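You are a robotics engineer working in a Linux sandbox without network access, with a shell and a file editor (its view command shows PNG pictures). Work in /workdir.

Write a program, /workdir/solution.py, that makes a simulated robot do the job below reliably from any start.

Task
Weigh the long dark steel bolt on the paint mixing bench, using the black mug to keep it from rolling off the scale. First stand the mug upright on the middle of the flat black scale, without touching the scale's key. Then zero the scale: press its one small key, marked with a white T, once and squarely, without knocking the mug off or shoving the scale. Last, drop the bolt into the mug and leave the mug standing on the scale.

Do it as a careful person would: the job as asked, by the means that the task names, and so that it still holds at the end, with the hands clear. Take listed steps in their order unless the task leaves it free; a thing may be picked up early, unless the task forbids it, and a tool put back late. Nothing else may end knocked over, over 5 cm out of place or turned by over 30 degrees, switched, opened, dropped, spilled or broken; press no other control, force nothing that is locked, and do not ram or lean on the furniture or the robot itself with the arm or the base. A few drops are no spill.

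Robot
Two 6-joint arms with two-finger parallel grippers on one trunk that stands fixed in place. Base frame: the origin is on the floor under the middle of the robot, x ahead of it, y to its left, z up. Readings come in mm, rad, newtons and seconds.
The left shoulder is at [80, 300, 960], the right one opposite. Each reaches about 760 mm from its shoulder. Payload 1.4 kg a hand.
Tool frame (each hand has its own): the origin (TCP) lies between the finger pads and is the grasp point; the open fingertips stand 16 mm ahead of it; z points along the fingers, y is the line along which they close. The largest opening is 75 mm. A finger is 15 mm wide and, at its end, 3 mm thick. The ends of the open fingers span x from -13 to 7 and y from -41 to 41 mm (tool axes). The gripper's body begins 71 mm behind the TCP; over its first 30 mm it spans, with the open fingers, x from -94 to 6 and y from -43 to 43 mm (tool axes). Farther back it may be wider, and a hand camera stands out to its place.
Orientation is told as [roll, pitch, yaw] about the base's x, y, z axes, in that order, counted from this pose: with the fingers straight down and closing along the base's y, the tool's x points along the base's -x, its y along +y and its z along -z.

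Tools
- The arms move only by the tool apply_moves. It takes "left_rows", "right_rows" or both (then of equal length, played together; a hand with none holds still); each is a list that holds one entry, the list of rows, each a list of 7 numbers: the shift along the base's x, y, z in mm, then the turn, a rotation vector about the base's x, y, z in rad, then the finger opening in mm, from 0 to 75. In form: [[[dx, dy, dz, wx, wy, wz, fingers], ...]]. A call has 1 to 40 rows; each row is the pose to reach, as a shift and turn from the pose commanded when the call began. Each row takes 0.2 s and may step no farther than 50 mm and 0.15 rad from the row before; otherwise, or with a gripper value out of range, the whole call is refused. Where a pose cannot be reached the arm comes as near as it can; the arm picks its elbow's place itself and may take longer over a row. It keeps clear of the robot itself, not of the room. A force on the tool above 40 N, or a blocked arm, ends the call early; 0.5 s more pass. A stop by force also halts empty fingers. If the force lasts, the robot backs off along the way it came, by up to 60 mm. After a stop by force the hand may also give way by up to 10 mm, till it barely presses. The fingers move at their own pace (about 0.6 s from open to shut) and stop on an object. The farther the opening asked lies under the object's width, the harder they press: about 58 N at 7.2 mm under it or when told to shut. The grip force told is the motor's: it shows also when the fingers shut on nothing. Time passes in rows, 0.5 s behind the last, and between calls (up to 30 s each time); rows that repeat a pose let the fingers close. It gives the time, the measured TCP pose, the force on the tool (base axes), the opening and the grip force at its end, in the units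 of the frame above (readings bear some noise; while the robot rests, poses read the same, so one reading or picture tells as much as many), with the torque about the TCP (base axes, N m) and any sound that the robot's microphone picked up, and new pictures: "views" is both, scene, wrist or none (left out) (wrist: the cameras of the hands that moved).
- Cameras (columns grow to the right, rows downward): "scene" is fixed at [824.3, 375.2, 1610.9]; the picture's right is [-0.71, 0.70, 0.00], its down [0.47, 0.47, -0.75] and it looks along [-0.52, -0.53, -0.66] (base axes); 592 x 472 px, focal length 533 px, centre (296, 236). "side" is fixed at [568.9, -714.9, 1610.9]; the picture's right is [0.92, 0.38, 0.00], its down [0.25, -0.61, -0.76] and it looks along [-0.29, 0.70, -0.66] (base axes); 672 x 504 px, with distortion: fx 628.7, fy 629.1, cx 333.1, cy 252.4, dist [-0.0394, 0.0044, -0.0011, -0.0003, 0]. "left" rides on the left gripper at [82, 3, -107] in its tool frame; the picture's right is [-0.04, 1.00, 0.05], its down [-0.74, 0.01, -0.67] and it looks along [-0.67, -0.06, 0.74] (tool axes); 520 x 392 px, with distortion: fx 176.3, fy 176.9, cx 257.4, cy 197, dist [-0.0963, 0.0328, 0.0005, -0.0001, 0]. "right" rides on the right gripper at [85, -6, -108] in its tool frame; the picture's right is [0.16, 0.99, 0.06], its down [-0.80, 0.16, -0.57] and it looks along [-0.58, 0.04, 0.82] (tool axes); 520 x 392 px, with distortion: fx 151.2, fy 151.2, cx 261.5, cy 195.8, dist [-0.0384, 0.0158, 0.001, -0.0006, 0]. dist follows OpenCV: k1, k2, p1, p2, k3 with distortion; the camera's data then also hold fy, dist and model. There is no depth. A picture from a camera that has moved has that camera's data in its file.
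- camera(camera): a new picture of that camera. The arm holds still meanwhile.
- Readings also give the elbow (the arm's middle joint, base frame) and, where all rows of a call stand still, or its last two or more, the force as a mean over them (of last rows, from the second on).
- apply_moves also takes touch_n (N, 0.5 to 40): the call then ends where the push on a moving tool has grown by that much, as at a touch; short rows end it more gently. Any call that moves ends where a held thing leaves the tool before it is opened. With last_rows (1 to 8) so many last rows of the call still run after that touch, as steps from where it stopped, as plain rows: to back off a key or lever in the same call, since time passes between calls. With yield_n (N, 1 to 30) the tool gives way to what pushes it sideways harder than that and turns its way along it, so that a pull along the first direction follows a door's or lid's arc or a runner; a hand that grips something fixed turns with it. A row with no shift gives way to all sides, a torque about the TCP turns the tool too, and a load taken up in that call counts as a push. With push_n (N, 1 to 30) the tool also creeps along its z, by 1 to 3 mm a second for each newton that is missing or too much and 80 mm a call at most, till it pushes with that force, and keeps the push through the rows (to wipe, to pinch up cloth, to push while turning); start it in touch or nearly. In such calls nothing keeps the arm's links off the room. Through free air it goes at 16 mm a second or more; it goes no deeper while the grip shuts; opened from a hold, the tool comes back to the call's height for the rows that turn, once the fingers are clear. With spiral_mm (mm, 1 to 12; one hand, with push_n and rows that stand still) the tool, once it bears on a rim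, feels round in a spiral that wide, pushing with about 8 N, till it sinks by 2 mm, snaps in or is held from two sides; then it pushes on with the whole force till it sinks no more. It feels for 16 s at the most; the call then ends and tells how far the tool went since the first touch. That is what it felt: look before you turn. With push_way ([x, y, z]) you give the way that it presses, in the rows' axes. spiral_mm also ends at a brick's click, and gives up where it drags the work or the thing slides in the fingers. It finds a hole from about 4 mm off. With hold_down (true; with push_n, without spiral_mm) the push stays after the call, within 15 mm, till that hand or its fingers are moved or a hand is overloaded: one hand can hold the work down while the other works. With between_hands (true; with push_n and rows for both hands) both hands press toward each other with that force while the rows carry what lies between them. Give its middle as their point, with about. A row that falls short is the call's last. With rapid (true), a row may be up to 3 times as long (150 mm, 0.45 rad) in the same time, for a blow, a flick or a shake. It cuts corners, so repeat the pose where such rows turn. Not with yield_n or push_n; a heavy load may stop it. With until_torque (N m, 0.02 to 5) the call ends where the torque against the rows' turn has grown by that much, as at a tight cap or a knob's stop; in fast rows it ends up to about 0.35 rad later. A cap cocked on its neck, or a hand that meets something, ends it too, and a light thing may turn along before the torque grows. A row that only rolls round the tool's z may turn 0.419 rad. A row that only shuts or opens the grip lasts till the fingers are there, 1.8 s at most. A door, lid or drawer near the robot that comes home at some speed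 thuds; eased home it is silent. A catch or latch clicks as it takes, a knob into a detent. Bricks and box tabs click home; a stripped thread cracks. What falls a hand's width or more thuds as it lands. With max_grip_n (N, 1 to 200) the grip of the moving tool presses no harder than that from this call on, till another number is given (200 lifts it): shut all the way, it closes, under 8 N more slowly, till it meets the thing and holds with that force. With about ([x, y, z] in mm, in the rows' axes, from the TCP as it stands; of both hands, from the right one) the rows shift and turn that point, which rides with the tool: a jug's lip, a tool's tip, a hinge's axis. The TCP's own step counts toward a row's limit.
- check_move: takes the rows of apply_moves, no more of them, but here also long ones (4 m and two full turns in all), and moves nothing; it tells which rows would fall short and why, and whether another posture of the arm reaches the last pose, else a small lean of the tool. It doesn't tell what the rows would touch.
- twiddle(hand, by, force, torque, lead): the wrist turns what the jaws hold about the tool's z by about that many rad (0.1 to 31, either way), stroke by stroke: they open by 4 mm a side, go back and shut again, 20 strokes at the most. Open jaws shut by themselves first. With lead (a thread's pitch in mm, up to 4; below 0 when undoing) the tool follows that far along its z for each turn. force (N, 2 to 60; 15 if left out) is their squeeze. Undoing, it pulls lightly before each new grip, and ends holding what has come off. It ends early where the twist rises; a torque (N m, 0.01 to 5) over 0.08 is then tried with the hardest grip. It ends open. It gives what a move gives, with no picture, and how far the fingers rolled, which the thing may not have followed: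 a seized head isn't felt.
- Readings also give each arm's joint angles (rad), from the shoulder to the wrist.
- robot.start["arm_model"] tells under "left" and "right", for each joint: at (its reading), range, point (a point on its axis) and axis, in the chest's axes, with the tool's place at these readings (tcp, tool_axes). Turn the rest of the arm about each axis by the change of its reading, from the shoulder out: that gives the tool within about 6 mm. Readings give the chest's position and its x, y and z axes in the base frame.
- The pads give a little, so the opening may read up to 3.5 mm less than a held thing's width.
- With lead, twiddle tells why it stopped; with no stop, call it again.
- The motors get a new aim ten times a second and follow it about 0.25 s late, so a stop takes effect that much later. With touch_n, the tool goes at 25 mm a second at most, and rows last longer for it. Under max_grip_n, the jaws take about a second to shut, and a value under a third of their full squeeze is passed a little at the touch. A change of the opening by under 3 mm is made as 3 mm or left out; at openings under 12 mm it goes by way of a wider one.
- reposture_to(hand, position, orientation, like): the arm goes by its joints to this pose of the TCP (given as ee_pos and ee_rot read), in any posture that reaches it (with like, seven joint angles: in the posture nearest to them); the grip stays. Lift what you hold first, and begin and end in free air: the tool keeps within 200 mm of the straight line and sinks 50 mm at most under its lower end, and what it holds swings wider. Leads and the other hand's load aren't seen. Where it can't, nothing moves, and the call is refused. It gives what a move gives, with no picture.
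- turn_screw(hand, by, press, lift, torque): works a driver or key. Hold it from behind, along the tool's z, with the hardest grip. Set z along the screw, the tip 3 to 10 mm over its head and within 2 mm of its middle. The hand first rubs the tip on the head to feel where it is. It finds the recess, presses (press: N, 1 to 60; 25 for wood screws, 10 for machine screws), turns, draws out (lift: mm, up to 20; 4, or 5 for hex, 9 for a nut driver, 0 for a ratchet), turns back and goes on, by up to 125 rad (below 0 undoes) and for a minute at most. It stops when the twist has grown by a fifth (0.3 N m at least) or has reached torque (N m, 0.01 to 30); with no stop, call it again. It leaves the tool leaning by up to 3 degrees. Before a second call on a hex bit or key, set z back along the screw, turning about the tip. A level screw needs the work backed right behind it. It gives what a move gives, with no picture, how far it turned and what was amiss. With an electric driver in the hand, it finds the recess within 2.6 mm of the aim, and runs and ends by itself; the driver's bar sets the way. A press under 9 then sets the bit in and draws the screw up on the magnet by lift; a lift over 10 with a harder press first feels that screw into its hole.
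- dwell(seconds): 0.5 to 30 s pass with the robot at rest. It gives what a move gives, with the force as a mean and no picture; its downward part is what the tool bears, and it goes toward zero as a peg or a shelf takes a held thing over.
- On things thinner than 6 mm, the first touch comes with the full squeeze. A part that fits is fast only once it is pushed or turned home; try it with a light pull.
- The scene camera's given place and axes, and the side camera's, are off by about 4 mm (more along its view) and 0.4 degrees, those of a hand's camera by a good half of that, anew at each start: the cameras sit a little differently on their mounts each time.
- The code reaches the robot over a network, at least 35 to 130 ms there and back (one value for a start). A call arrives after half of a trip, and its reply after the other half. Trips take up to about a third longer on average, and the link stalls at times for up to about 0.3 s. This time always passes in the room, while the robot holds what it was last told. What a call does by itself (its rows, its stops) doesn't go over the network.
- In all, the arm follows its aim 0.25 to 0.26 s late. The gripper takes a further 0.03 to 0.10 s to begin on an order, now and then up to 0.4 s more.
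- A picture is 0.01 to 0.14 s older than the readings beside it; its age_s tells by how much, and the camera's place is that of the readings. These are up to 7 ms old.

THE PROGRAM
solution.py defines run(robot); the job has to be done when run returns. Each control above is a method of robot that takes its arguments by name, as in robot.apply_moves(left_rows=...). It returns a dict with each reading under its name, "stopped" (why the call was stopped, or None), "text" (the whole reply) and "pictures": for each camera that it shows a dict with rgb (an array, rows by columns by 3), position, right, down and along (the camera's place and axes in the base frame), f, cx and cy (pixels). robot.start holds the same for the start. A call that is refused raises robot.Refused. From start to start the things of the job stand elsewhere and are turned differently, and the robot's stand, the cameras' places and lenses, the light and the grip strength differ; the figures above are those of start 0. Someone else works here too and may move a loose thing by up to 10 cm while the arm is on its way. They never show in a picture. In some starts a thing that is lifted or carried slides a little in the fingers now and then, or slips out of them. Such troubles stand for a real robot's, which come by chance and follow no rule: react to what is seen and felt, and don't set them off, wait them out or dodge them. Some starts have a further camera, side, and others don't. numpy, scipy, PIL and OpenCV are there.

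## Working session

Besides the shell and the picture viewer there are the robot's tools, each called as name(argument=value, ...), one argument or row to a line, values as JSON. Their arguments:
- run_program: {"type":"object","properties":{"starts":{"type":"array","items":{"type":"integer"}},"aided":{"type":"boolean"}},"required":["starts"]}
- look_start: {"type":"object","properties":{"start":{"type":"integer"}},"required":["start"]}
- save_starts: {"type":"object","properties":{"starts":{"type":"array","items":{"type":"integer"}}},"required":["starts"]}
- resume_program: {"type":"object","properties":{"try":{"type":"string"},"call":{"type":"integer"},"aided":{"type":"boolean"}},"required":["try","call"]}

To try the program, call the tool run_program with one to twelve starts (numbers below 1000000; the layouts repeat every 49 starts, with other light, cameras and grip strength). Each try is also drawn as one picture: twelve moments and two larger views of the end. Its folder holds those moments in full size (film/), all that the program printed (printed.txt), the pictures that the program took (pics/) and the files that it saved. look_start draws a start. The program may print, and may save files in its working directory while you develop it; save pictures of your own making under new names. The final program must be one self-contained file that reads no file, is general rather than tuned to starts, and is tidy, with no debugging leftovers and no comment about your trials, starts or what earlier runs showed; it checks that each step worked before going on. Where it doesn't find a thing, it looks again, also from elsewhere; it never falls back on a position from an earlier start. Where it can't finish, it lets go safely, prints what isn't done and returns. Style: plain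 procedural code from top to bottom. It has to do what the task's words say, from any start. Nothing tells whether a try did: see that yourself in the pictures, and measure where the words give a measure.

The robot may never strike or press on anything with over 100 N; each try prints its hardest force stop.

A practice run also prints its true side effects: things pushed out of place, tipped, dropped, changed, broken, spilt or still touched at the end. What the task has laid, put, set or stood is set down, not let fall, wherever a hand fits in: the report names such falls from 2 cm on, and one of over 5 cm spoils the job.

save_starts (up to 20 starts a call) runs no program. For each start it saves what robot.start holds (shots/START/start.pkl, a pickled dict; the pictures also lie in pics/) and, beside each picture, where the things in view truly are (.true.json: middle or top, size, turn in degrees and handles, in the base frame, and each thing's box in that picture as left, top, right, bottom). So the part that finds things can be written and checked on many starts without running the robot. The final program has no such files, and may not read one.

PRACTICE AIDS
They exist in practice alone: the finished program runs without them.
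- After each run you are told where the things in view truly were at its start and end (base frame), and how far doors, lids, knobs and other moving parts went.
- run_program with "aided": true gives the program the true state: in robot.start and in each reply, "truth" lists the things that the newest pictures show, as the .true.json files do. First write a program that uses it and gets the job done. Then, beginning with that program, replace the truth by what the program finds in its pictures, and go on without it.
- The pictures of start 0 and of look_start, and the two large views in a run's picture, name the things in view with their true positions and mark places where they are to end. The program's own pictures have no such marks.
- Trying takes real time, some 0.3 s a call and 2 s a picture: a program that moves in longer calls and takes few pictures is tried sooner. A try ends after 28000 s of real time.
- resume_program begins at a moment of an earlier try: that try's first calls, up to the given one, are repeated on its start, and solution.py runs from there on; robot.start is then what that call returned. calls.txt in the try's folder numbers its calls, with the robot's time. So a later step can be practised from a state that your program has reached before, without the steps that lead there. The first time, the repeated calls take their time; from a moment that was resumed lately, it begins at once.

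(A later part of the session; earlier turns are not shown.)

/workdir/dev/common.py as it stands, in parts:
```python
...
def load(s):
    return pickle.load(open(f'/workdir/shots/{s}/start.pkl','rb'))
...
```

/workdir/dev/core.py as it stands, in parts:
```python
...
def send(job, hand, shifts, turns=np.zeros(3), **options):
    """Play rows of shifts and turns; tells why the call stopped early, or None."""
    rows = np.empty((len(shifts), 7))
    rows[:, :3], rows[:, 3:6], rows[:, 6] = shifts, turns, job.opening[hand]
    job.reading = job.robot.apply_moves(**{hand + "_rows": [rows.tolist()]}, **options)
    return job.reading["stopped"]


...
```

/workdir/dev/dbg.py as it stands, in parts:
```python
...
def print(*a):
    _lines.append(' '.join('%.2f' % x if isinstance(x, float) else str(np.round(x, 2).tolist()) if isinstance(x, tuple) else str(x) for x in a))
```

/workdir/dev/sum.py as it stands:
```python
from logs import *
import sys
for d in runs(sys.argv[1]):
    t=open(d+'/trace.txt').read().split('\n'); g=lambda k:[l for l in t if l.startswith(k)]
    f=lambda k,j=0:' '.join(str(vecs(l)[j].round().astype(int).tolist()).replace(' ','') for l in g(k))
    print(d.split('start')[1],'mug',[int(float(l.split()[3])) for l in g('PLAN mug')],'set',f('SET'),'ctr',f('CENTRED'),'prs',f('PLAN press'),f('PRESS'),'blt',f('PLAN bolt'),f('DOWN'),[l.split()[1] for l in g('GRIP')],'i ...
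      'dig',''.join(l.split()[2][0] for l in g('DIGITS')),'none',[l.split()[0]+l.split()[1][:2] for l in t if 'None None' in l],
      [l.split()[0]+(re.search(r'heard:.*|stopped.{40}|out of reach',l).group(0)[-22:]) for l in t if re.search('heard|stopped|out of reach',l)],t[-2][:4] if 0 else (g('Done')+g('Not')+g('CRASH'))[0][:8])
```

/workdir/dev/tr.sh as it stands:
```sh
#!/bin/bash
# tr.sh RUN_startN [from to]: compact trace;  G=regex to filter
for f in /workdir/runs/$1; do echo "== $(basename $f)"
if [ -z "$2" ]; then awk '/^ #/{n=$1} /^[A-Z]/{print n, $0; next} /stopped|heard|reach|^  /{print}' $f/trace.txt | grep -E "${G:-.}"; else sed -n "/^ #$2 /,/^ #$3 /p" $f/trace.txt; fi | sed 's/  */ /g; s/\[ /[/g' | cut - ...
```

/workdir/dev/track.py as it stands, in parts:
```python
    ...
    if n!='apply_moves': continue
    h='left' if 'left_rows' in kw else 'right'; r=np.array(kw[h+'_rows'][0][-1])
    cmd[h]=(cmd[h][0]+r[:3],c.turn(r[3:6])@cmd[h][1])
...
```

run_program(
  starts=[239,288,337,386,435,241,233,205],
  aided=true,
)

```text
start 239: the program ran to its end; ended at 178 s after 134 calls; force stops 0; side effects: none; picture: runs/024_start239/film.png
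truly, at the start (base frame, mm): mug middle [576.0, -117.0, 935.0], turned 71.0 degrees; kitchen scale pan top [709.0, 109.0, 906.0], turned -93.0 degrees; kitchen scale tare button middle [602.0, 59.0, 907.0], slid to -0.0 (shut 0.0, open 2.0); twelve mm long bolt middle [591.0, 275.0, 896.0], turned -113.0 degrees; stirring stick middle [624.0, -480.0, 892.0], turned -81.0 degrees; spray gun cup middle [612.0, 514.0, 945.0], turned -105.0 degrees; mixing bench right drawer middle [696.0, -307.0, 748.0], slid to 0.0 (shut 0.0, open 336.0); kitchen scale middle [691.0, 110.0, 897.0], turned -93.0 degrees; mixing bench middle drawer middle [724.0, 316.0, 748.0], slid to 0.0 (shut 0.0, open 336.0); spray gun cup middle [751.0, 508.0, 945.0], turned -106.0 degrees; engine enamel tin middle [628.0, 658.0, 937.0], turned -106.0 degrees
truly, at the end (base frame, mm): mug middle [710.0, 114.0, 953.0], turned 76.0 degrees; kitchen scale pan top [709.0, 109.0, 906.0], turned -93.0 degrees; kitchen scale tare button middle [602.0, 59.0, 907.0], slid to -0.0 (shut 0.0, open 2.0); twelve mm long bolt middle [706.0, 94.0, 933.0], turned -102.0 degrees; spray gun cup middle [612.0, 514.0, 945.0], turned -105.0 degrees; stirring stick middle [624.0, -480.0, 892.0], turned -81.0 degrees; engine enamel tin middle [628.0, 658.0, 937.0], turned -106.0 degrees
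truly, parts that move: kitchen scale tare button slides from 0 (shut) to 2 (open) mm: -0 at the start, -0 to 2 on the way, -0 at the end; mixing bench right drawer slides from 0 (shut) to 336 (open) mm: 0 at the start, 0 to 0 on the way, 0 at the end; mixing bench middle drawer slides from 0 (shut) to 336 (open) mm: 0 at the start, 0 to 0 on the way, 0 at the end; gun washer start button slides from 0 (shut) to 4 (open) mm: -0 at the start, -0 to -0 on the way, -0 at the end

start 288: the program ran to its end; ended at 200 s after 148 calls; force stops 0; side effects: none; picture: runs/024_start288/film.png
truly, at the start (base frame, mm): mug middle [576.0, -117.0, 935.0], turned 71.0 degrees; kitchen scale pan top [709.0, 109.0, 906.0], turned -93.0 degrees; kitchen scale tare button middle [602.0, 59.0, 907.0], slid to -0.0 (shut 0.0, open 2.0); twelve mm long bolt middle [591.0, 275.0, 896.0], turned -113.0 degrees; stirring stick middle [624.0, -480.0, 892.0], turned -81.0 degrees; spray gun cup middle [612.0, 514.0, 945.0], turned -105.0 degrees; mixing bench right drawer middle [696.0, -307.0, 748.0], slid to 0.0 (shut 0.0, open 336.0); kitchen scale middle [691.0, 110.0, 897.0], turned -93.0 degrees; mixing bench middle drawer middle [724.0, 316.0, 748.0], slid to 0.0 (shut 0.0, open 336.0); spray gun cup middle [751.0, 508.0, 945.0], turned -106.0 degrees; engine enamel tin middle [628.0, 658.0, 937.0], turned -106.0 degrees
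truly, at the end (base frame, mm): mug middle [709.0, 119.0, 953.0], turned 79.0 degrees; kitchen scale pan top [709.0, 109.0, 906.0], turned -93.0 degrees; kitchen scale tare button middle [602.0, 59.0, 907.0], slid to -0.0 (shut 0.0, open 2.0); twelve mm long bolt middle [706.0, 102.0, 920.0], turned 147.0 degrees; spray gun cup middle [612.0, 514.0, 945.0], turned -105.0 degrees; stirring stick middle [624.0, -480.0, 892.0], turned -81.0 degrees; engine enamel tin middle [628.0, 658.0, 937.0], turned -106.0 degrees
truly, parts that move: kitchen scale tare button slides from 0 (shut) to 2 (open) mm: -0 at the start, -0 to 0.6 on the way, -0 at the end; mixing bench right drawer slides from 0 (shut) to 336 (open) mm: 0 at the start, 0 to 0 on the way, 0 at the end; mixing bench middle drawer slides from 0 (shut) to 336 (open) mm: 0 at the start, 0 to 0 on the way, 0 at the end; gun washer start button slides from 0 (shut) to 4 (open) mm: -0 at the start, -0 to -0 on the way, -0 at the end; gun washer air valve turns from 0 (shut) to 90 (open) degrees: -0 at the start, -0 to -0 on the way, -0 at the end

start 337: the program ran to its end; ended at 185 s after 135 calls; force stops 0; side effects: none; picture: runs/024_start337/film.png
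truly, at the start (base frame, mm): mug middle [576.0, -117.0, 935.0], turned 71.0 degrees; kitchen scale pan top [709.0, 109.0, 906.0], turned -93.0 degrees; kitchen scale tare button middle [602.0, 59.0, 907.0], slid to -0.0 (shut 0.0, open 2.0); twelve mm long bolt middle [591.0, 275.0, 896.0], turned -113.0 degrees; stirring stick middle [624.0, -480.0, 892.0], turned -81.0 degrees; spray gun cup middle [612.0, 514.0, 945.0], turned -105.0 degrees; mixing bench right drawer middle [696.0, -307.0, 748.0], slid to 0.0 (shut 0.0, open 336.0); kitchen scale middle [691.0, 110.0, 897.0], turned -93.0 degrees; mixing bench middle drawer middle [724.0, 316.0, 748.0], slid to 0.0 (shut 0.0, open 336.0); spray gun cup middle [751.0, 508.0, 945.0], turned -106.0 degrees; engine enamel tin middle [628.0, 658.0, 937.0], turned -106.0 degrees
truly, at the end (base frame, mm): mug middle [725.0, 114.0, 953.0], turned 67.0 degrees; kitchen scale pan top [709.0, 109.0, 906.0], turned -93.0 degrees; kitchen scale tare button middle [602.0, 59.0, 907.0], slid to -0.0 (shut 0.0, open 2.0); twelve mm long bolt middle [702.0, 92.0, 945.0], turned -102.0 degrees; spray gun cup middle [612.0, 514.0, 945.0], turned -105.0 degrees; stirring stick middle [624.0, -480.0, 892.0], turned -81.0 degrees; engine enamel tin middle [628.0, 658.0, 937.0], turned -106.0 degrees
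truly, parts that move: kitchen scale tare button slides from 0 (shut) to 2 (open) mm: -0 at the start, -0 to 0.2 on the way, -0 at the end; mixing bench right drawer slides from 0 (shut) to 336 (open) mm: 0 at the start, 0 to 0 on the way, 0 at the end; mixing bench middle drawer slides from 0 (shut) to 336 (open) mm: 0 at the start, 0 to 0 on the way, 0 at the end; gun washer start button slides from 0 (shut) to 4 (open) mm: -0 at the start, -0 to -0 on the way, -0 at the end

start 386: the program ran to its end; ended at 258 s after 200 calls; force stops 0; side effects: none; picture: runs/024_start386/film.png
truly, at the start (base frame, mm): mug middle [576.0, -117.0, 935.0], turned 71.0 degrees; kitchen scale pan top [709.0, 109.0, 906.0], turned -93.0 degrees; kitchen scale tare button middle [602.0, 59.0, 907.0], slid to -0.0 (shut 0.0, open 2.0); twelve mm long bolt middle [591.0, 275.0, 896.0], turned -113.0 degrees; stirring stick middle [624.0, -480.0, 892.0], turned -81.0 degrees; spray gun cup middle [612.0, 514.0, 945.0], turned -105.0 degrees; mixing bench right drawer middle [696.0, -307.0, 748.0], slid to 0.0 (shut 0.0, open 336.0); kitchen scale middle [691.0, 110.0, 897.0], turned -93.0 degrees; mixing bench middle drawer middle [724.0, 316.0, 748.0], slid to 0.0 (shut 0.0, open 336.0); spray gun cup middle [751.0, 508.0, 945.0], turned -106.0 degrees; engine enamel tin middle [628.0, 658.0, 937.0], turned -106.0 degrees
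truly, at the end (base frame, mm): mug middle [716.0, 116.0, 953.0], turned 57.0 degrees; kitchen scale pan top [709.0, 109.0, 906.0], turned -93.0 degrees; kitchen scale tare button middle [602.0, 59.0, 907.0], slid to -0.0 (shut 0.0, open 2.0); twelve mm long bolt middle [707.0, 102.0, 920.0], turned -118.0 degrees; spray gun cup middle [612.0, 514.0, 945.0], turned -105.0 degrees; stirring stick middle [624.0, -480.0, 892.0], turned -81.0 degrees; engine enamel tin middle [628.0, 658.0, 937.0], turned -106.0 degrees
truly, parts that move: kitchen scale tare button slides from 0 (shut) to 2 (open) mm: -0 at the start, -0 to 1.7 on the way, -0 at the end; mixing bench right drawer slides from 0 (shut) to 336 (open) mm: 0 at the start, 0 to 0 on the way, 0 at the end; mixing bench middle drawer slides from 0 (shut) to 336 (open) mm: 0 at the start, 0 to 0 on the way, 0 at the end; gun washer start button slides from 0 (shut) to 4 (open) mm: -0 at the start, -0 to -0 on the way, -0 at the end

start 435: the program ran to its end; ended at 224 s after 166 calls; force stops 0; side effects: none; picture: runs/024_start435/film.png
truly, at the start (base frame, mm): mug middle [576.0, -117.0, 935.0], turned 71.0 degrees; kitchen scale pan top [709.0, 109.0, 906.0], turned -93.0 degrees; kitchen scale tare button middle [602.0, 59.0, 907.0], slid to -0.0 (shut 0.0, open 2.0); twelve mm long bolt middle [591.0, 275.0, 896.0], turned -113.0 degrees; stirring stick middle [624.0, -480.0, 892.0], turned -81.0 degrees; spray gun cup middle [612.0, 514.0, 945.0], turned -105.0 degrees; mixing bench right drawer middle [696.0, -307.0, 748.0], slid to 0.0 (shut 0.0, open 336.0); kitchen scale middle [691.0, 110.0, 897.0], turned -93.0 degrees; mixing bench middle drawer middle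 [724.0, 316.0, 748.0], slid to 0.0 (shut 0.0, open 336.0); spray gun cup middle [751.0, 508.0, 945.0], turned -106.0 degrees; engine enamel tin middle [628.0, 658.0, 937.0], turned -106.0 degrees
truly, at the end (base frame, mm): mug middle [719.0, 112.0, 953.0], turned 48.0 degrees; kitchen scale pan top [709.0, 109.0, 906.0], turned -93.0 degrees; kitchen scale tare button middle [602.0, 59.0, 907.0], slid to -0.0 (shut 0.0, open 2.0); twelve mm long bolt middle [708.0, 100.0, 920.0], turned -96.0 degrees; spray gun cup middle [612.0, 514.0, 945.0], turned -105.0 degrees; stirring stick middle [624.0, -480.0, 892.0], turned -81.0 degrees
truly, parts that move: kitchen scale tare button slides from 0 (shut) to 2 (open) mm: -0 at the start, -0 to 2 on the way, -0 at the end; mixing bench right drawer slides from 0 (shut) to 336 (open) mm: 0 at the start, 0 to 0 on the way, 0 at the end; mixing bench middle drawer slides from 0 (shut) to 336 (open) mm: 0 at the start, 0 to 0 on the way, 0 at the end; gun washer start button slides from 0 (shut) to 4 (open) mm: -0 at the start, -0 to -0 on the way, -0 at the end

start 241: the program ran to its end; ended at 193 s after 139 calls; force stops 0; side effects: none; picture: runs/024_start241/film.png
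truly, at the start (base frame, mm): mug middle [512.0, -137.0, 925.0], turned -73.0 degrees; kitchen scale pan top [600.0, 65.0, 895.0], turned -95.0 degrees; kitchen scale tare button middle [492.0, 19.0, 896.0], slid to -0.0 (shut 0.0, open 2.0); twelve mm long bolt middle [529.0, 277.0, 886.0], turned 177.0 degrees; spray gun cup middle [535.0, 423.0, 935.0], turned -106.0 degrees; grommet middle [466.0, 412.0, 706.0], turned 118.0 degrees; mixing bench middle drawer middle [578.0, 433.0, 738.0], slid to 59.6 (shut 0.0, open 336.0); grommet middle [557.0, 431.0, 706.0], turned -102.0 degrees; stirring stick middle [561.0, -404.0, 881.0], turned -112.0 degrees; kitchen scale middle [582.0, 66.0, 886.0], turned -95.0 degrees; spray gun cup middle [660.0, 461.0, 935.0], turned -108.0 degrees; dull hub cap middle [506.0, 551.0, 713.0], turned -91.0 degrees; mixing bench right drawer middle [584.0, -193.0, 738.0], slid to 0.0 (shut 0.0, open 336.0); engine enamel tin middle [543.0, 618.0, 926.0], turned -109.0 degrees; dull hub cap middle [634.0, 536.0, 713.0], turned -84.0 degrees; dull hub cap middle [516.0, 685.0, 713.0], turned -91.0 degrees
truly, at the end (base frame, mm): mug middle [616.0, 57.0, 943.0], turned -34.0 degrees; kitchen scale pan top [600.0, 65.0, 895.0], turned -95.0 degrees; kitchen scale tare button middle [492.0, 19.0, 896.0], slid to -0.0 (shut 0.0, open 2.0); twelve mm long bolt middle [602.0, 51.0, 936.0], turned -72.0 degrees; spray gun cup middle [535.0, 423.0, 935.0], turned -106.0 degrees; engine enamel tin middle [543.0, 618.0, 926.0], turned -109.0 degrees; stirring stick middle [561.0, -404.0, 881.0], turned -112.0 degrees; grommet middle [466.0, 412.0, 706.0], turned 118.0 degrees; spray gun cup middle [660.0, 461.0, 935.0], turned -108.0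 degrees; engine enamel tin middle [544.0, 764.0, 926.0], turned -87.0 degrees; dull hub cap middle [506.0, 551.0, 713.0], turned -91.0 degrees
truly, parts that move: kitchen scale tare button slides from 0 (shut) to 2 (open) mm: -0 at the start, -0 to 2 on the way, -0 at the end; mixing bench middle drawer slides from 0 (shut) to 336 (open) mm: 59.6 at the start, 59.6 to 59.6 on the way, 59.6 at the end; mixing bench right drawer slides from 0 (shut) to 336 (open) mm: 0 at the start, 0 to 0 on the way, 0 at the end; gun washer start button slides from 0 (shut) to 4 (open) mm: -0 at the start, -0 to -0 on the way, -0 at the end

start 233: the program ran to its end; ended at 192 s after 137 calls; force stops 0; side effects: none; picture: runs/024_start233/film.png
truly, at the start (base frame, mm): mug middle [535.0, -272.0, 920.0], turned -137.0 degrees; kitchen scale pan top [641.0, 9.0, 890.0], turned -87.0 degrees; kitchen scale tare button middle [540.0, -52.0, 891.0], slid to -0.0 (shut 0.0, open 2.0); twelve mm long bolt middle [679.0, 203.0, 881.0], turned 78.0 degrees; spray gun cup middle [506.0, 403.0, 930.0], turned -99.0 degrees; stirring stick middle [606.0, -449.0, 876.0], turned -75.0 degrees; spray gun cup middle [646.0, 409.0, 930.0], turned -100.0 degrees; engine enamel tin middle [508.0, 549.0, 921.0], turned -101.0 degrees; mixing bench middle drawer middle [630.0, 354.0, 733.0], slid to 0.0 (shut 0.0, open 336.0); mixing bench right drawer middle [661.0, -269.0, 733.0], slid to 0.0 (shut 0.0, open 336.0); kitchen scale middle [623.0, 8.0, 881.0], turned -87.0 degrees; engine enamel tin middle [490.0, 694.0, 921.0], turned -79.0 degrees; gun washer start button middle [738.0, 559.0, 942.0], slid to -0.0 (shut 0.0, open 4.0)
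truly, at the end (base frame, mm): mug middle [644.0, -4.0, 938.0], turned -79.0 degrees; kitchen scale pan top [641.0, 9.0, 890.0], turned -87.0 degrees; kitchen scale tare button middle [540.0, -52.0, 891.0], slid to -0.0 (shut 0.0, open 2.0); twelve mm long bolt middle [632.0, 23.0, 929.0], turned 32.0 degrees; spray gun cup middle [506.0, 403.0, 930.0], turned -99.0 degrees; engine enamel tin middle [508.0, 549.0, 921.0], turned -101.0 degrees; engine enamel tin middle [490.0, 694.0, 921.0], turned -79.0 degrees; stirring stick middle [606.0, -449.0, 876.0], turned -75.0 degrees; spray gun cup middle [646.0, 409.0, 930.0], turned -100.0 degrees
truly, parts that move: kitchen scale tare button slides from 0 (shut) to 2 (open) mm: -0 at the start, -0 to 1 on the way, -0 at the end; mixing bench middle drawer slides from 0 (shut) to 336 (open) mm: 0 at the start, 0 to 0 on the way, 0 at the end; mixing bench right drawer slides from 0 (shut) to 336 (open) mm: 0 at the start, 0 to 0 on the way, 0 at the end; gun washer start button slides from 0 (shut) to 4 (open) mm: -0 at the start, -0 to -0 on the way, -0 at the end

start 205: the program ran to its end; ended at 203 s after 140 calls; force stops 0; side effects: none; picture: runs/024_start205/film.png
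truly, at the start (base frame, mm): mug middle [680.0, -261.0, 924.0], turned 77.0 degrees; kitchen scale pan top [600.0, 73.0, 895.0], turned -83.0 degrees; kitchen scale tare button middle [504.0, 6.0, 896.0], slid to -0.0 (shut 0.0, open 2.0); twelve mm long bolt middle [447.0, 308.0, 885.0], turned 71.0 degrees; spray gun cup middle [441.0, 458.0, 934.0], turned -96.0 degrees; stirring stick middle [567.0, -495.0, 881.0], turned -71.0 degrees; mixing bench right drawer middle [610.0, -312.0, 737.0], slid to 0.0 (shut 0.0, open 336.0); mixing bench middle drawer middle [538.0, 307.0, 737.0], slid to 0.0 (shut 0.0, open 336.0); spray gun cup middle [579.0, 473.0, 934.0], turned -97.0 degrees; engine enamel tin middle [433.0, 603.0, 926.0], turned -97.0 degrees; kitchen scale middle [583.0, 70.0, 886.0], turned -83.0 degrees; gun washer start button middle [632.0, 519.0, 947.0], slid to -0.0 (shut 0.0, open 4.0); mixing cup middle [801.0, -246.0, 932.0], turned -83.0 degrees
truly, at the end (base frame, mm): mug middle [602.0, 95.0, 942.0], turned 92.0 degrees; kitchen scale pan top [600.0, 73.0, 895.0], turned -83.0 degrees; kitchen scale tare button middle [504.0, 6.0, 896.0], slid to -0.0 (shut 0.0, open 2.0); twelve mm long bolt middle [602.0, 77.0, 909.0], turned 75.0 degrees; spray gun cup middle [441.0, 458.0, 934.0], turned -96.0 degrees; engine enamel tin middle [433.0, 603.0, 926.0], turned -97.0 degrees; engine enamel tin middle [405.0, 746.0, 926.0], turned -75.0 degrees; spray gun cup middle [579.0, 473.0, 934.0], turned -97.0 degrees; stirring stick middle [567.0, -495.0, 881.0], turned -71.0 degrees; gun washer start button middle [632.0, 519.0, 947.0], slid to -0.0 (shut 0.0, open 4.0); gun washer air valve middle [584.0, 693.0, 937.0], turned to -0.0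 degrees (shut 0.0, open 90.0)
truly, parts that move: kitchen scale tare button slides from 0 (shut) to 2 (open) mm: -0 at the start, -0 to 1.6 on the way, -0 at the end; mixing bench right drawer slides from 0 (shut) to 336 (open) mm: 0 at the start, 0 to 0 on the way, 0 at the end; mixing bench middle drawer slides from 0 (shut) to 336 (open) mm: 0 at the start, 0 to 0 on the way, 0 at the end; gun washer start button slides from 0 (shut) to 4 (open) mm: -0 at the start, -0 to -0 on the way, -0 at the end; gun washer air valve turns from 0 (shut) to 90 (open) degrees: -0 at the start, -0 to -0 on the way, -0 at the end; gun washer lid turns from 0 (shut) to 88 (open) degrees: -0 at the start, -0 to -0 on the way, -0 at the end
```

```bash
cd /workdir/dev && python sum.py '024*' | cut -c1-420; for s in 288 337 233 239; do n=$(grep -B60 '^PRESS' ../runs/024_start$s/trace.txt | grep -B1 '^KEY' | head -1 | awk '{print substr($1,2)}'); W=140 ./tr.sh 024_start$s $n $((n+14)); done
```

```text
205 mug [60] set [2,2,4] ctr [6,5,4] [7,4,3] prs [36,0,-30] [0,-1,8] blt [0,15,0,4] [1,1,-4] ['9.00'] in [0,0,1] dig 12 none ['SCALEri'] ['#56out of reach', '#75heard:click', '#76heard:click'] Done: th
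233 mug [60] set [2,3,5] ctr [5,4,5] [5,4,4] prs [17,0,-30] [0,0,3] blt [0,40,0,0] [1,0,1] ['9.00'] in [0,-1,-1] dig 12 none ['SCALEri', 'BOLTle'] ['#54out of reach', '#72heard:click'] Done: th
239 mug [62, 62] set [1,0,7] ctr [-6,-10,5] [0,-12,4] prs [-4,0,-39] [1,-1,3] blt [180,30,0,-16] [1,0,1] ['9.00'] in [-1,0,1] dig 12 none ['SCALEle', 'BOLTle'] ['#71heard:click'] Done: th
241 mug [60] set [3,3,6] ctr [6,3,4] [7,2,3] prs [36,0,-27] [0,0,1] blt [180,-15,5,-16] [0,0,3] ['9.00'] in [0,0,-1] dig 12 none ['SCALEsc', 'SCALEsc', 'SCALEri'] ['#73heard:click'] Done: th
288 mug [64] set [0,0,1] ctr [-6,-6,6] [3,-10,2] prs [-15,0,-39] [1,0,1] blt [180,30,5,-16] [-1,0,5] ['8.90'] in [0,0,-1] dig 12 none ['SCALEle', 'SCALEle', 'BOLTsi', 'BOLTri', 'BOLTri', 'BOLTri', 'BOLTsc', 'BOLTle'] ['#73heard:click'] Done: th
337 mug [64] set [1,0,1] ctr [-11,-8,13] [17,-13,2] prs [-4,0,-42] [0,-1,7] blt [180,30,0,-16] [1,0,4] ['9.00'] in [0,0,0] dig 12 none ['HELDNo', 'SCALEsc', 'SCALEle', 'SCALEle', 'BOLTle'] ['#73heard:click', '#74heard:click'] Done: th
386 mug [64, 62, 62] set [0,0,0] ctr [-9,-5,6] [3,-10,3] prs [-3,0,-39] [2,-1,3] blt [180,30,0,-16] [180,30,0,-16] [0,0,2] [1,0,1] ['8.50', '8.90'] in [0,0,-2] dig 12 none ['SCALEle', 'BOLTsi', 'BOLTle', 'BOLTle'] ['#33nd): the held thing le', '#51nd): the held thing le', '#53out of reach', '#101heard:click', '#140nd): the held thing le'] Done: th
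435 mug [62, 62, 62] set [1,0,1] ctr [0,-10,3] [0,-10,4] prs [-12,0,-39] [1,0,4] blt [180,30,0,-16] [0,1,3] ['9.00'] in [0,0,1] dig 12 none ['SCALEsc', 'SCALEle', 'BOLTle'] ['#33nd): the held thing le', '#35out of reach', '#50nd): the held thing le', '#105heard:click'] Done: th
== 024_start288
 #65 camera left
KEY [-0. -1. 0.] [3.2 1.3 -0. ]
 #66 t94 l 4 cmd [4. 1.4 0.3] got [2.7 0.9 -1.6] at [599.2 57.2 950.3] F [-0.8 0.4 -1.7] g 0.00 0.00 
 #67 t95 l 1 cmd [0.6 0.2 -5.7] got [1.9 -0.8 -1.6] at [601.1 56.4 948.7] F [4.5 -3.6 1.8] g 0.00 0.00 
 #68 t96 l 1 cmd [-0.4 0.7 -5.1] got [-1. 1.6 -9.7] at [600.1 58. 939. ] F [12.9 -5.1 2.2] g 0.00 0.00 
 #69 t96 l 1 cmd [0.2 -0.2 -2.5] got [0.1 0.3 -3.6] at [600.2 58.3 935.4] F [7. -4. 1.4] g 0.00 0.00 
 #70 t97 l 1 cmd [0.1 -0.3 -2.5] got [0.7 -0.6 -0.5] at [600.9 57.7 934.9] F [9.6 -4.4 3.1] g 0.00 0.00 
 #71 t98 l 1 cmd [-0. -0. -2.5] got [-0.4 -0.2 -0.5] at [600.5 57.5 934.4] F [2. -1.8 1.3] g 0.00 0.00 
 #72 t98 l 1 cmd [-0. 0. -2.5] got [1.3 0. -0.2] at [601.8 57.5 934.2] F [7.3 -4.1 2.3] g 0.00 0.00 
PRESS False [1.4 -0.2 0.8]
 #73 t100 l 4 cmd [-0. -0. -9.] got [0. -1.2 -0.8] at [601.8 56.3 933.4] F [2.3 -0.6 3.7] g 0.00 0.00 heard:click
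 #74 t101 l 3 cmd [0. 0. 35.] got [-1.1 0.6 35.9] at [600.7 56.9 969.3] F [-9. 4.9 -2.6] g 0.00 0.00 
 #75 dwell 3
 #76 camera left
SCALE left [0.8 4.3 0.5] [-0.4 -0.1 -0. ] [0.92, 0.71] [0.92, 0.71]
DIGITS left 1
 #77 t107 l 7 cmd [0. -0. 113.7] got [0.6 0.2 104.1] at [601.3 57.1 1073.4] F [-5.7 2.8 -5.2] g 0.00 0.00 
 #78 t114 l 33 cmd [-337.4 423.4 11.2] got [-333.4 426.1 14.6] at [267.9 483.2 1088. ] F [2.6 2.3 2.1] g 0.00 0.00 
 #79 camera scene
== 024_start337
 #69 camera left
KEY [-0.6 -0.8 0. ] [4.6 1.5 0. ]
 #70 t100 l 3 cmd [4.6 1. -3.1] got [4.1 -0.9 -1.9] at [598.5 53.7 947. ] F [2.5 -1.8 1. ] g 0.00 0.00 
 #71 t101 l 1 cmd [0.2 1. -6.7] got [1. 0.2 -6.5] at [599.5 53.9 940.5] F [10.6 -6.3 1.8] g 0.00 0.00 
 #72 t102 l 1 cmd [-0.3 0.9 -4.5] got [-0.5 0.8 -6.2] at [599. 54.7 934.3] F [7. -3.4 2. ] g 0.00 0.00 
 #73 t103 l 1 cmd [-0. 0.5 -2.5] got [0.3 0.2 -0.5] at [599.3 54.9 933.8] F [6. -4.3 1.6] g 0.00 0.00 heard:click
PRESS True [0.4 -0.8 6.7]
 #74 t104 l 3 cmd [-0. -0. -5.] got [0.2 -0.2 -0.6] at [599.5 54.7 933.2] F [5.9 -3.2 3.2] g 0.00 0.00 heard:click
 #75 t105 l 3 cmd [0. 0. 35.] got [-0.5 0.9 35.9] at [599. 55.6 969.1] F [-8.9 4.6 -3.7] g 0.00 0.00 
 #76 dwell 3
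 #77 camera left
SCALE left [-0.6 3.7 -2.7] [-1.2 0.7 -0.3] [0.91, 0.8] [0.91, 0.8]
DIGITS left 1
 #78 t111 l 7 cmd [0. 0. 109.7] got [1.1 -0.9 108.2] at [600.1 54.7 1077.3] F [-3.3 1.6 -2.8] g 0.00 0.00 
 #79 t119 l 34 cmd [-339.1 410.3 3.1] got [-337.4 413.8 1.3] at [262.7 468.5 1078.6] F [2.5 0.8 2.6] g 0.00 0.00 
 #80 camera scene
BOLT scene [585.9 278.1 888.3] 155.78
 #81 camera side
BOLT side [585.8 284.4 888.3] 155.94
 #82 camera scene
 #83 camera side
== 024_start233
 #65 camera right
KEY [0.5 -1. 0. ] [0.6 1. 0. ]
 #66 t94 r 4 cmd [1.1 1.2 1.9] got [0.9 0.8 2.1] at [539.7 -58.3 920.3] F [11.1 6. 3.2] g 0.00 0.00 
 #67 t94 r 1 cmd [0.1 0.2 -6.5] got [-0.4 -0.3 -5.7] at [539.3 -58.6 914.6] F [7.7 3.9 1. ] g 0.00 0.00 
 #68 t95 r 1 cmd [0.3 0.3 -4.6] got [1.4 0.1 -2.6] at [540.7 -58.5 912. ] F [1. 1.8 0.3] g 0.00 0.00 
 #69 t96 r 1 cmd [-0.4 0.3 -3.7] got [-1.2 0.2 -4.6] at [539.5 -58.3 907.4] F [8.3 5.2 2.2] g 0.00 0.00 
 #70 t97 r 1 cmd [0.2 0.2 -2.5] got [0.6 0. -1.5] at [540.1 -58.3 905.9] F [6.1 2.7 1.1] g 0.00 0.00 
 #71 t98 r 1 cmd [-0.1 0.2 -2.5] got [0.1 0. -1.1] at [540.2 -58.3 904.8] F [5.9 3.6 1.8] g 0.00 0.00 
 #72 t98 r 1 cmd [-0. 0. -2.5] got [0. 0.1 -1.1] at [540.2 -58.2 903.7] F [7.1 3.3 3.5] g 0.00 0.00 heard:click
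PRESS True [0.2 -0.3 2.9]
 #73 t100 r 3 cmd [-0. -0. -5.] got [0.2 -0.2 0.5] at [540.4 -58.4 904.2] F [8.2 6.6 3.9] g 0.00 0.00 
 #74 t101 r 3 cmd [0. 0. 35.] got [-0.3 0. 28. ] at [540.1 -58.4 932.2] F [-4.2 -1.5 -1.9] g 0.00 0.00 
 #75 t102 r 1 cmd [0. 0. 7.] got [-0.2 0.8 8. ] at [539.9 -57.6 940.2] F [-3.7 -2.7 -3.6] g 0.00 0.00 
 #76 dwell 3
 #77 camera right
SCALE right [1.9 -4.3 3.4] [-0.4 -0.3 -0.4] [0.89, 0.82] [0.89, 0.82]
DIGITS right 1
 #78 t108 r 7 cmd [0. 0. 106.] got [1.9 0.8 99.5] at [541.8 -56.8 1039.7] F [-0.5 -1.3 -1.7] g 0.00 0.00 
 #79 t115 r 31 cmd [-297.5 -417.2 4.6] got [-295.7 -420.7 13.2] at [246.1 -477.5 1052.9] F [2.2 -1.4 1.7] g 0.00 0.00 
== 024_start239
 #65 camera left
KEY [-0.8 -0.8 -0. ] [4.4 -0.2 -0. ]
 #66 t94 l 3 cmd [4.8 -0.2 -4.9] got [4.3 -1.6 -5.6] at [594.1 54.1 947.1] F [7.7 -3.8 1.8] g 0.00 0.00 
 #67 t94 l 1 cmd [0.2 0.7 -6. ] got [-0.6 1.2 -8.6] at [593.5 55.3 938.5] F [5.4 -3.2 1.3] g 0.00 0.00 
 #68 t95 l 1 cmd [0.5 0.1 -3.2] got [0.2 -0.2 -3.9] at [593.7 55.1 934.6] F [0.2 0.2 -0.7] g 0.00 0.00 
 #69 t96 l 1 cmd [0.4 0.2 -2.5] got [1. -0.1 -0.9] at [594.7 55. 933.7] F [8.7 -6.5 2.5] g 0.00 0.00 
 #70 t97 l 1 cmd [-0. 0. -2.5] got [0.2 -0.5 -0.5] at [594.9 54.5 933.2] F [4.8 -3.2 2.4] g 0.00 0.00 
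 #71 t98 l 1 cmd [-0. 0. -2.5] got [0.5 0.3 -1.1] at [595.4 54.8 932.1] F [3.7 -2.4 2.4] g 0.00 0.00 heard:click
PRESS True [0.9 -0.7 3.1]
 #72 t99 l 3 cmd [-0. -0. -5.] got [-0.3 -0.5 -1.3] at [595.1 54.3 930.8] F [5.7 -3.7 3.8] g 0.00 0.00 
 #73 t100 l 3 cmd [0. 0. 35.] got [0.5 -1. 37.3] at [595.6 53.3 968.1] F [-11.7 7.1 -3.5] g 0.00 0.00 
 #74 dwell 3
 #75 camera left
SCALE left [0.1 2. -3.3] [-0.9 0.6 -0.5] [0.92, 0.8] [0.92, 0.8]
DIGITS left 1
 #76 t106 l 7 cmd [0. 0. 113.6] got [0.3 0.3 100.6] at [595.9 53.6 1068.7] F [9.9 -5.4 4.9] g 0.00 0.00 
 #77 t113 l 34 cmd [-344.3 420.6 14.5] got [-342. 423.1 23.3] at [253.9 476.7 1092. ] F [2. 0.3 2.1] g 0.00 0.00 
 #78 t114 l 2 cmd [2.9 5.6 -13.8] got [-2. 2.5 -11.5] at [251.9 479.2 1080.5] F [-0.6 -0.2 1.4] g 0.00 0.00 
 #79 camera scene
```

```bash
cd /workdir/dev && python - <<'E'
from common import *
import re
for s,a,b in ((337,70,76),(288,68,75),(233,69,75),(205,72,78)):
    L=pickle.load(open(f'../runs/024_start{s}/log.pkl','rb'))
    print(s)
    for i in range(a,b):
        o=L[i][2]; t=[x for x in o.get('truth',[]) if isinstance(x,dict) and 'tare' in x.get('name','')]
        print(i,o['time'],o.get('heard'),{k:v for k,v in t[0].items() if k in('centre','joint','slid','at','state','travel','moves')} if t else None)
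print(t)
print(L[75][2]['text'][:900])
from collections import Counter
C=Counter()
for f in sorted(glob.glob('../runs/0*/trace.txt')):
    n=[l.split()[0] for l in open(f) if 'heard:' in l and 'click' in l]
    C[len(n)]+=1
    if len(n)>1: print(f.split('/')[2],n)
print(C)
print(Counter(re.search('heard:.*',l).group(0) for f in glob.glob('../runs/0*/trace.txt') for l in open(f) if 'heard:' in l))
E
W=170 ./tr.sh 024_start386 22 56 | grep -v ' l 1 cmd'
```

```text
337
70 100.1 None {'centre': [602.0, 59.0, 907.0], 'moves': 'slides'}
71 100.9 None {'centre': [602.0, 59.0, 907.0], 'moves': 'slides'}
72 101.8 None {'centre': [602.0, 59.0, 907.0], 'moves': 'slides'}
73 102.7 click {'centre': [602.0, 59.0, 907.0], 'moves': 'slides'}
74 104.0 click {'centre': [602.0, 59.0, 907.0], 'moves': 'slides'}
75 105.3 None {'centre': [602.0, 59.0, 907.0], 'moves': 'slides'}
288
68 95.5 None {'centre': [602.0, 59.0, 907.0], 'moves': 'slides'}
69 96.3 None {'centre': [602.0, 59.0, 907.0], 'moves': 'slides'}
70 97.0 None {'centre': [602.0, 59.0, 907.0], 'moves': 'slides'}
71 97.8 None {'centre': [602.0, 59.0, 906.0], 'moves': 'slides'}
72 98.5 None {'centre': [602.0, 59.0, 906.0], 'moves': 'slides'}
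73 99.9 click {'centre': [602.0, 59.0, 906.0], 'moves': 'slides'}
74 101.1 None {'centre': [602.0, 59.0, 907.0], 'moves': 'slides'}
233
69 96.0 None {'centre': [540.0, -52.0, 891.0], 'moves': 'slides'}
70 96.8 None {'centre': [540.0, -52.0, 891.0], 'moves': 'slides'}
71 97.7 None {'centre': [540.0, -52.0, 891.0], 'moves': 'slides'}
72 98.5 click {'centre': [540.0, -52.0, 890.0], 'moves': 'slides'}
73 99.8 None {'centre': [540.0, -52.0, 891.0], 'moves': 'slides'}
74 101.1 None {'centre': [540.0, -52.0, 891.0], 'moves': 'slides'}
205
72 117.5 None {'centre': [504.0, 6.0, 896.0], 'moves': 'slides'}
73 118.3 None {'centre': [504.0, 6.0, 896.0], 'moves': 'slides'}
74 119.1 None {'centre': [504.0, 6.0, 895.0], 'moves': 'slides'}
75 119.9 click {'centre': [504.0, 6.0, 896.0], 'moves': 'slides'}
76 121.1 click {'centre': [504.0, 6.0, 894.0], 'moves': 'slides'}
77 122.3 None {'centre': [504.0, 6.0, 896.0], 'moves': 'slides'}
[{'name': 'kitchen scale tare button', 'centre': [504.0, 6.0, 896.0], 'handles': [[504.0, 6.0, 897.0]], 'moves': 'slides', 'axis': [0.0, 0.0, -1.0], 'now': -0.0, 'shut_open': [0.0, 2.0]}]
time: 119.9
left_ee_pos: [254.3, 463.3, 1056.5]
left_ee_rot: [-0.053, -0.286, 0.78]
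left_force: [3.3, 1.9, 2.6]
left_moment: [0.01, -0.03, 0.03]
left_gripper_width: 38.1
left_gripper_force: 0.1
left_joint angles: [-0.733, -0.124, 0.0, 1.623, 1.353, 1.532, 0.045]
left_elbow: [50.8, 292.1, 1222.1]
right_ee_pos: [504.5, -0.1, 912.1]
right_ee_rot: [0.002, -0.478, 0.648]
right_force: [10.3, 6.8, 2.6]
right_moment: [-0.09, 0.03, -0.05]
right_gripper_width: 0.0
right_gripper_force: 39.8
right_joint angles: [0.588, 0.819, 0.0, 0.97, 0.874, 1.543, -0.052]
right_elbow: [237.1, -182.0, 1140.0]
right joints allow a turn about the tool's z of: [2.094, -1.92]
chest position: [0.0, -0.1, 960.1]
chest axes: [[1.0, 0.0, 0.0], [0.0, 1.0, 0.0], [0.0, 0.0, 1.0]]
heard: click
014_start25 ['#63', '#64']
024_start205 ['#75', '#76']
024_start337 ['#73', '#74']
Counter({1: 95, 0: 6, 2: 3})
Counter({'heard:click': 101, 'heard:thud': 12, 'heard:thud, thud': 1})
== 024_start386
 #22 t50 l 3 cmd [10.5 -8.3 -20.8] got [7.9 -8.3 -21.8] at [538.1 -165. 1045.4] F [-4.9 4.3 -0.4] g 38.00 38.00 
 #23 camera left
MUG left [573.9 -123.8 986.2] [-1.6 0.5] [0.63, 0.79]
 #24 t51 l 3 cmd [5.8 -0.2 -10.7] got [5.2 -3. -5.7] at [543.3 -168. 1039.7] F [-2.9 2.3 0.6] g 38.00 38.00 
 #31 camera left
HELD [572.4 -122.3 986.2] [-1.8 0.8] [0.86, 0.86] [-3.8 34.8 -11.3]
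 #32 t57 l 3 cmd [0. 0. 0.] got [0.7 1. 1.4] at [544.8 -164.4 997.5] F [4.3 -4.3 0.5] g 0.00 7.50 
 #33 t59 l 4 cmd [0. 0. 39.] got [0.2 -0.2 57.8] at [545. -164.6 1055.3] F [0. -0.7 0.3] g 0.00 0.00 stopped in row 4 (left hand): the held thing left the tool; the comma
 #34 t61 l 3 cmd [0. 0. 0.] got [0.1 0. 0. ] at [545.1 -164.6 1055.3] F [2.4 -2.7 1.3] g 38.00 38.00 
 #35 t62 l 4 cmd [-7. 8.3 40. ] got [-7.8 7.7 34.8] at [537.3 -156.9 1090.1] F [-8.7 7.6 -5.6] g 38.00 38.00 
 #36 t63 l 3 cmd [-14.6 17.4 25. ] got [-14.5 14.9 23. ] at [522.8 -142. 1113.1] F [7.6 -6.8 4. ] g 38.00 38.00 
 #37 t66 l 13 cmd [-98.8 123. -29.8] got [-97. 121.5 -28.8] at [425.8 -20.5 1084.3] F [6.4 -5.6 4.9] g 38.00 38.00 
 #38 camera left
MUG left [565.4 -134.9 980.2] [-1. 0.3] [0.91, 0.86]
PLAN mug 77.98 62.00 -1 -50.71 -25.92 handle 65.00
 #39 t70 l 12 cmd [97.2 -138.5 -18.4] got [95.1 -131.2 -10.6] at [520.9 -151.7 1073.7] F [-5.2 5.2 -3.2] g 38.00 38.00 
 #40 camera left
MUG left [567.5 -133.5 983.6] [-0.9 -0.2] [0.79, 0.79]
 #41 t71 l 3 cmd [13.5 -19.4 -29.1] got [16.1 -21.8 -26.2] at [537. -173.5 1047.5] F [-10.9 10. -5. ] g 38.00 38.00 
 #42 camera left
MUG left [570.1 -132.2 985.9] [-0.8 0. ] [0.8, 0.8]
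 #43 t72 l 3 cmd [3. -0.1 -14.6] got [1.8 0.4 -17.4] at [538.8 -173.1 1030.1] F [-10.7 9.3 -4.6] g 38.00 38.00 
 #49 camera left
HELD [567.2 -128.7 986.2] [-1. 0.4] [0.87, 0.87] [-2.3 35.5 -14. ]
 #50 t77 l 3 cmd [0. 0. 0.] got [2.9 1.9 1.7] at [543. -172.7 997.3] F [1. -1.3 0.1] g 0.00 8.20 
 #51 t79 l 4 cmd [0. 0. 39.] got [-2.2 1.8 58.9] at [540.8 -170.9 1056.2] F [0.3 -0.8 2. ] g 0.00 0.00 stopped in row 4 (left hand): the held thing left the tool; the com
 #52 t81 l 3 cmd [0. 0. 0.] got [0.5 0.5 0.9] at [541.3 -170.4 1057.1] F [-0.7 0.2 -0.9] g 38.00 38.00 
 #53 t82 l 4 cmd [-6.8 8.3 40. ] got [-4.5 4.8 13.7] at [536.8 -165.6 1070.8] F [-0.6 0.2 -1. ] g 38.00 38.00 left hand out of reach, approached as far as the arm can:row
 #54 t83 l 3 cmd [-14.1 17.2 25. ] got [-15.3 13.9 19.4] at [521.5 -151.7 1090.2] F [-4.7 4.7 -4.1] g 38.00 38.00 
 #55 t86 l 12 cmd [-100.2 129. -7.2] got [-100. 129.8 0.4] at [421.5 -21.9 1090.6] F [4.4 -3.5 3.1] g 38.00 38.00 
 #56 camera left
```

```bash
cd /workdir/dev && cat > t_press.py <<'E'
from common import *
import sys
for f in sorted(sum([glob.glob(f'../runs/{g}/log.pkl') for g in sys.argv[1:]],[])):
    tr=open(f.replace('log.pkl','trace.txt')).read().split('\n') if os.path.exists(f.replace('log.pkl','trace.txt')) else []
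    k=[i for i,l in enumerate(tr) if l.startswith('KEY')]
    if not k: continue
    L=pickle.load(open(f,'rb'))
    if 'truth' not in L[1][2]: continue
    a=int(tr[k[0]-1].split()[0][1:])+2; out=[]; lag=0
    for i in range(a,a+30):
        if L[i][0]!='apply_moves': break
        h='left' if 'left_rows' in L[i][1] else 'right'; o=L[i][2]
        rows=np.array(L[i][1][h+'_rows'][0]); cmd=rows[-1][2]; got=o[h+'_ee_pos'][2]-L[i-1][2][h+'_ee_pos'][2]
        if cmd>20 and not o.get('heard'): break
        lag+=got-cmd
        t=[x for x in o.get('truth',[]) if 'tare' in x.get('name','')]
        now=t[0]['now'] if t else np.nan
        out.append('%.0f/%.1f%s'%(lag,abs(now),'*'*str(o.get('heard')).count('click')))
    r=np.hypot(o[h+'_ee_pos'][0]-60,o[h+'_ee_pos'][1]-(300 if h=='left' else -300))
    print(f.split('/')[2].replace('start',''),h[0],'%.0f'%r,*out[-7:])
E
python t_press.py '01[2-5]*' '02*'
```

```text
012_0 r 378 2/0.0 4/0.0 4/0.0 4/0.2 6/0.9* 9/2.0
012_11 r 458 2/0.0 4/0.0 2/0.8* 6/2.0
012_13 r 416 -0/0.0 1/0.0 1/0.0 2/1.2* 6/2.0
012_20 r 418 -1/0.0 1/0.0 -0/0.0 0/0.5 1/1.7* 6/2.0
012_21 l 452 2/0.0 1/0.0 1/0.0 1/0.0 2/0.8* 6/2.0
012_4 r 402 -2/0.0 -1/0.0 -2/0.0 -2/0.0 -1/1.1* 3/2.0
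013_1 l 471 -2/0.0 -2/0.0 0/0.3 2/0.2 4/0.9* 9/1.3
013_12 l 501 1/0.0 1/0.0 1/0.0 0/0.1 2/1.1* 6/2.0
013_14 r 442 -0/0.0 2/0.0 0/0.0 2/0.0 4/0.4 5/1.9* 10/2.0
013_22 r 434 4/0.0 2/0.2 2/1.8* 7/2.0
013_3 r 430 -0/0.0 -1/0.0 -1/0.7 0/2.0* 5/2.0
013_5 r 475 -0/0.0 -0/0.0 0/0.0 0/0.0 2/0.7 4/1.2* 7/2.0
014_2 r 451 3/0.0 0/0.0 2/0.0 2/0.3 4/0.5 7/0.8* 10/2.0
014_24 l 500 2/0.0 3/0.0 3/0.0 3/0.0 4/1.0* 8/1.9
014_25 r 465 -0/0.0 -0/0.0 -0/0.0 1/0.1* 5/1.1*
014_26 r 482 1/0.0 1/0.0 1/0.7 3/0.8* 7/1.4
014_33 r 380 -0/0.0 -1/0.0 -2/0.0 -0/0.0 1/1.3* 5/2.0
014_39 r 419 1/0.0 1/0.0 1/0.1 3/0.6 5/1.7* 9/2.0
015_17 r 521 3/0.0 1/0.0 1/0.0 2/0.2 4/1.3* 7/2.0
015_25 r 466 1/0.0 -1/0.0 0/0.0 2/0.0 3/0.3 5/1.2* 8/2.0
015_28 r 350 0/0.0 1/0.0 1/0.0 2/0.1 4/0.4 5/1.6* 9/2.0
015_29 r 365 -1/0.0 -1/0.0 -1/0.0 0/0.0 1/0.3 3/1.1* 7/2.0
015_32 r 454 -2/0.0 1/0.0 -0/1.5* 4/2.0
015_8 r 461 0/0.0 0/0.0 -1/0.0 1/0.4 2/2.0* 7/2.0
023_141 l 593 3/0.0 3/0.7 6/0.1 7/1.0* 11/2.0
023_190 l 591 1/0.0 2/0.0 4/1.2* 8/1.4
023_43 l 590 -5/0.0 -4/0.0 -4/0.0 -2/0.5 -1/2.0* 3/2.0
023_92 l 593 1/0.0 2/0.8* 6/1.5
024_205 r 538 1/0.0 2/0.6 5/0.0* 8/1.6*
024_233 r 537 1/0.0 3/0.0 2/0.0 3/0.0 4/0.1 6/1.0* 11/0.5
024_239 l 590 -3/0.0 -3/0.0 -2/0.0 0/0.1 2/0.9* 5/2.0
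024_241 r 534 -1/0.0 3/0.0 3/0.0 1/0.0 2/0.0 2/1.5* 7/2.0
024_288 l 593 4/0.0 -1/0.0 -2/0.0 0/0.3 2/0.4 5/0.6 13/0.5*
024_337 l 592 0/0.0 -2/0.0 0/0.0* 5/0.2*
024_386 l 593 -7/0.0 -9/0.5 -7/1.3* -3/1.7
024_435 l 591 3/0.0 4/0.0 2/1.2* 6/2.0
```

```bash
cd /workdir && grep -A2 '^KEY' runs/024_start205/trace.txt runs/014_start25/trace.txt runs/015_start28/trace.txt | cut -c1-150; grep -h '^PRESS' runs/0*/trace.txt | tr -d '[]' | awk '{printf "%.0f\n",$5}' | sort -n | uniq -c | tr '\n' ';'; cat > solution.py <<'E'
import numpy as np
def run(robot):
    r=robot.start
    hand=min(('left','right'),key=lambda h:r[h+'_ee_pos'][2])
    def key(o):
        t=[x for x in o.get('truth',[]) if 'tare' in x['name']]
        return (abs(t[0]['now']),t[0]['centre']) if t else (np.nan,None)
    def go(zs,**k):
        return robot.apply_moves(**{hand+'_rows':[[[0,0,float(z),0,0,0,0] for z in zs]]},**k)
    cl=lambda o:str(o.get('heard')).count('click')
    rng=np.random.default_rng(1)
    print('start',key(r),r[hand+'_ee_pos'])
    # time course
    tot=0
    for d in (7,6,2.5,2.5,2.5,2.5,5):
        o=go([-d]); tot+=d; s=['%.1f%s'%(key(o)[0],'*'*cl(o))]
        for _ in range(3):
            o=robot.dwell(seconds=0.5+rng.random()*.2); s.append('%.1f%s'%(key(o)[0],'*'*cl(o)))
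        print(tot,o[hand+'_ee_pos'][2],o[hand+'_force'][2],*s)
    go([tot/2,tot])
    for speed in (6,12,25,50,80):
        out=[]
        for k in range(10):
            a=rng.uniform(0,6); go([-a]); D=32-a
            n=int(np.ceil(D/(0.2*speed)))
            o=go(-D*np.arange(1,n+1)/n); o2=go([32/2,32])
            out.append('%d+%d/%.1f'%(cl(o),cl(o2),key(o)[0]))
        print(speed,*out,'F',o[hand+'_force'],o[hand+'_ee_pos'],key(o2)[1])
E
```

```text
runs/024_start205/trace.txt:KEY [ 0.2 -0.8 -0. ] [-0.1  1.4 -0. ]
runs/024_start205/trace.txt- #72 t118 r 3 cmd [-0.7  1.9 -5.1] got [ -0.9   0.6 -11.2] at [504.2  -0.6 916.9] F [5.4 3.3 1.4] g 0.00 0.00 
runs/024_start205/trace.txt- #73 t118 r 1 cmd [ 0.1  0.7 -4.3] got [ 0.2  0.2 -3.3] at [504.4  -0.4 913.6] F [7.2 4.  1.1] g 0.00 0.00 
--
runs/014_start25/trace.txt:KEY [-0.2 -0.9  0. ] [-1.2  1.2  0. ]
runs/014_start25/trace.txt- #59 t86 r 5 cmd [ -3.8   4.6 -15.9] got [ -4.5   4.2 -25.6] at [476.5 -96.2 932.3] F [5.3 1.9 1.1] g 0.00 0.00 
runs/014_start25/trace.txt- #60 t87 r 1 cmd [ 0.3  0.2 -3.2] got [ 0.1  1.4 -3.5] at [476.6 -94.8 928.8] F [10.   2.9  2.2] g 0.00 0.00 
--
runs/015_start28/trace.txt:KEY [ 0.4 -0.6 -0. ] [-0.6 -0.9  0. ]
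runs/015_start28/trace.txt- #62 t85 r 4 cmd [  0.2  -3.4 -12.4] got [  1.1  -2.9 -13.6] at [ 383.9 -156.8  931.8] F [3.1 1.3 2.1] g 0.00 0.00 
runs/015_start28/trace.txt- #63 t85 r 1 cmd [-0.5 -0.3 -5.9] got [ 0.3 -0.1 -5. ] at [ 384.2 -156.9  926.8] F [0.  0.9 1.3] g 0.00 0.00 
      1 -5;      2 -4;      4 -2;      2 -1;      5 -0;      8 0;     17 1;     15 2;     16 3;      9 4;      7 5;      7 6;      2 7;      1 8;      1 9;
```

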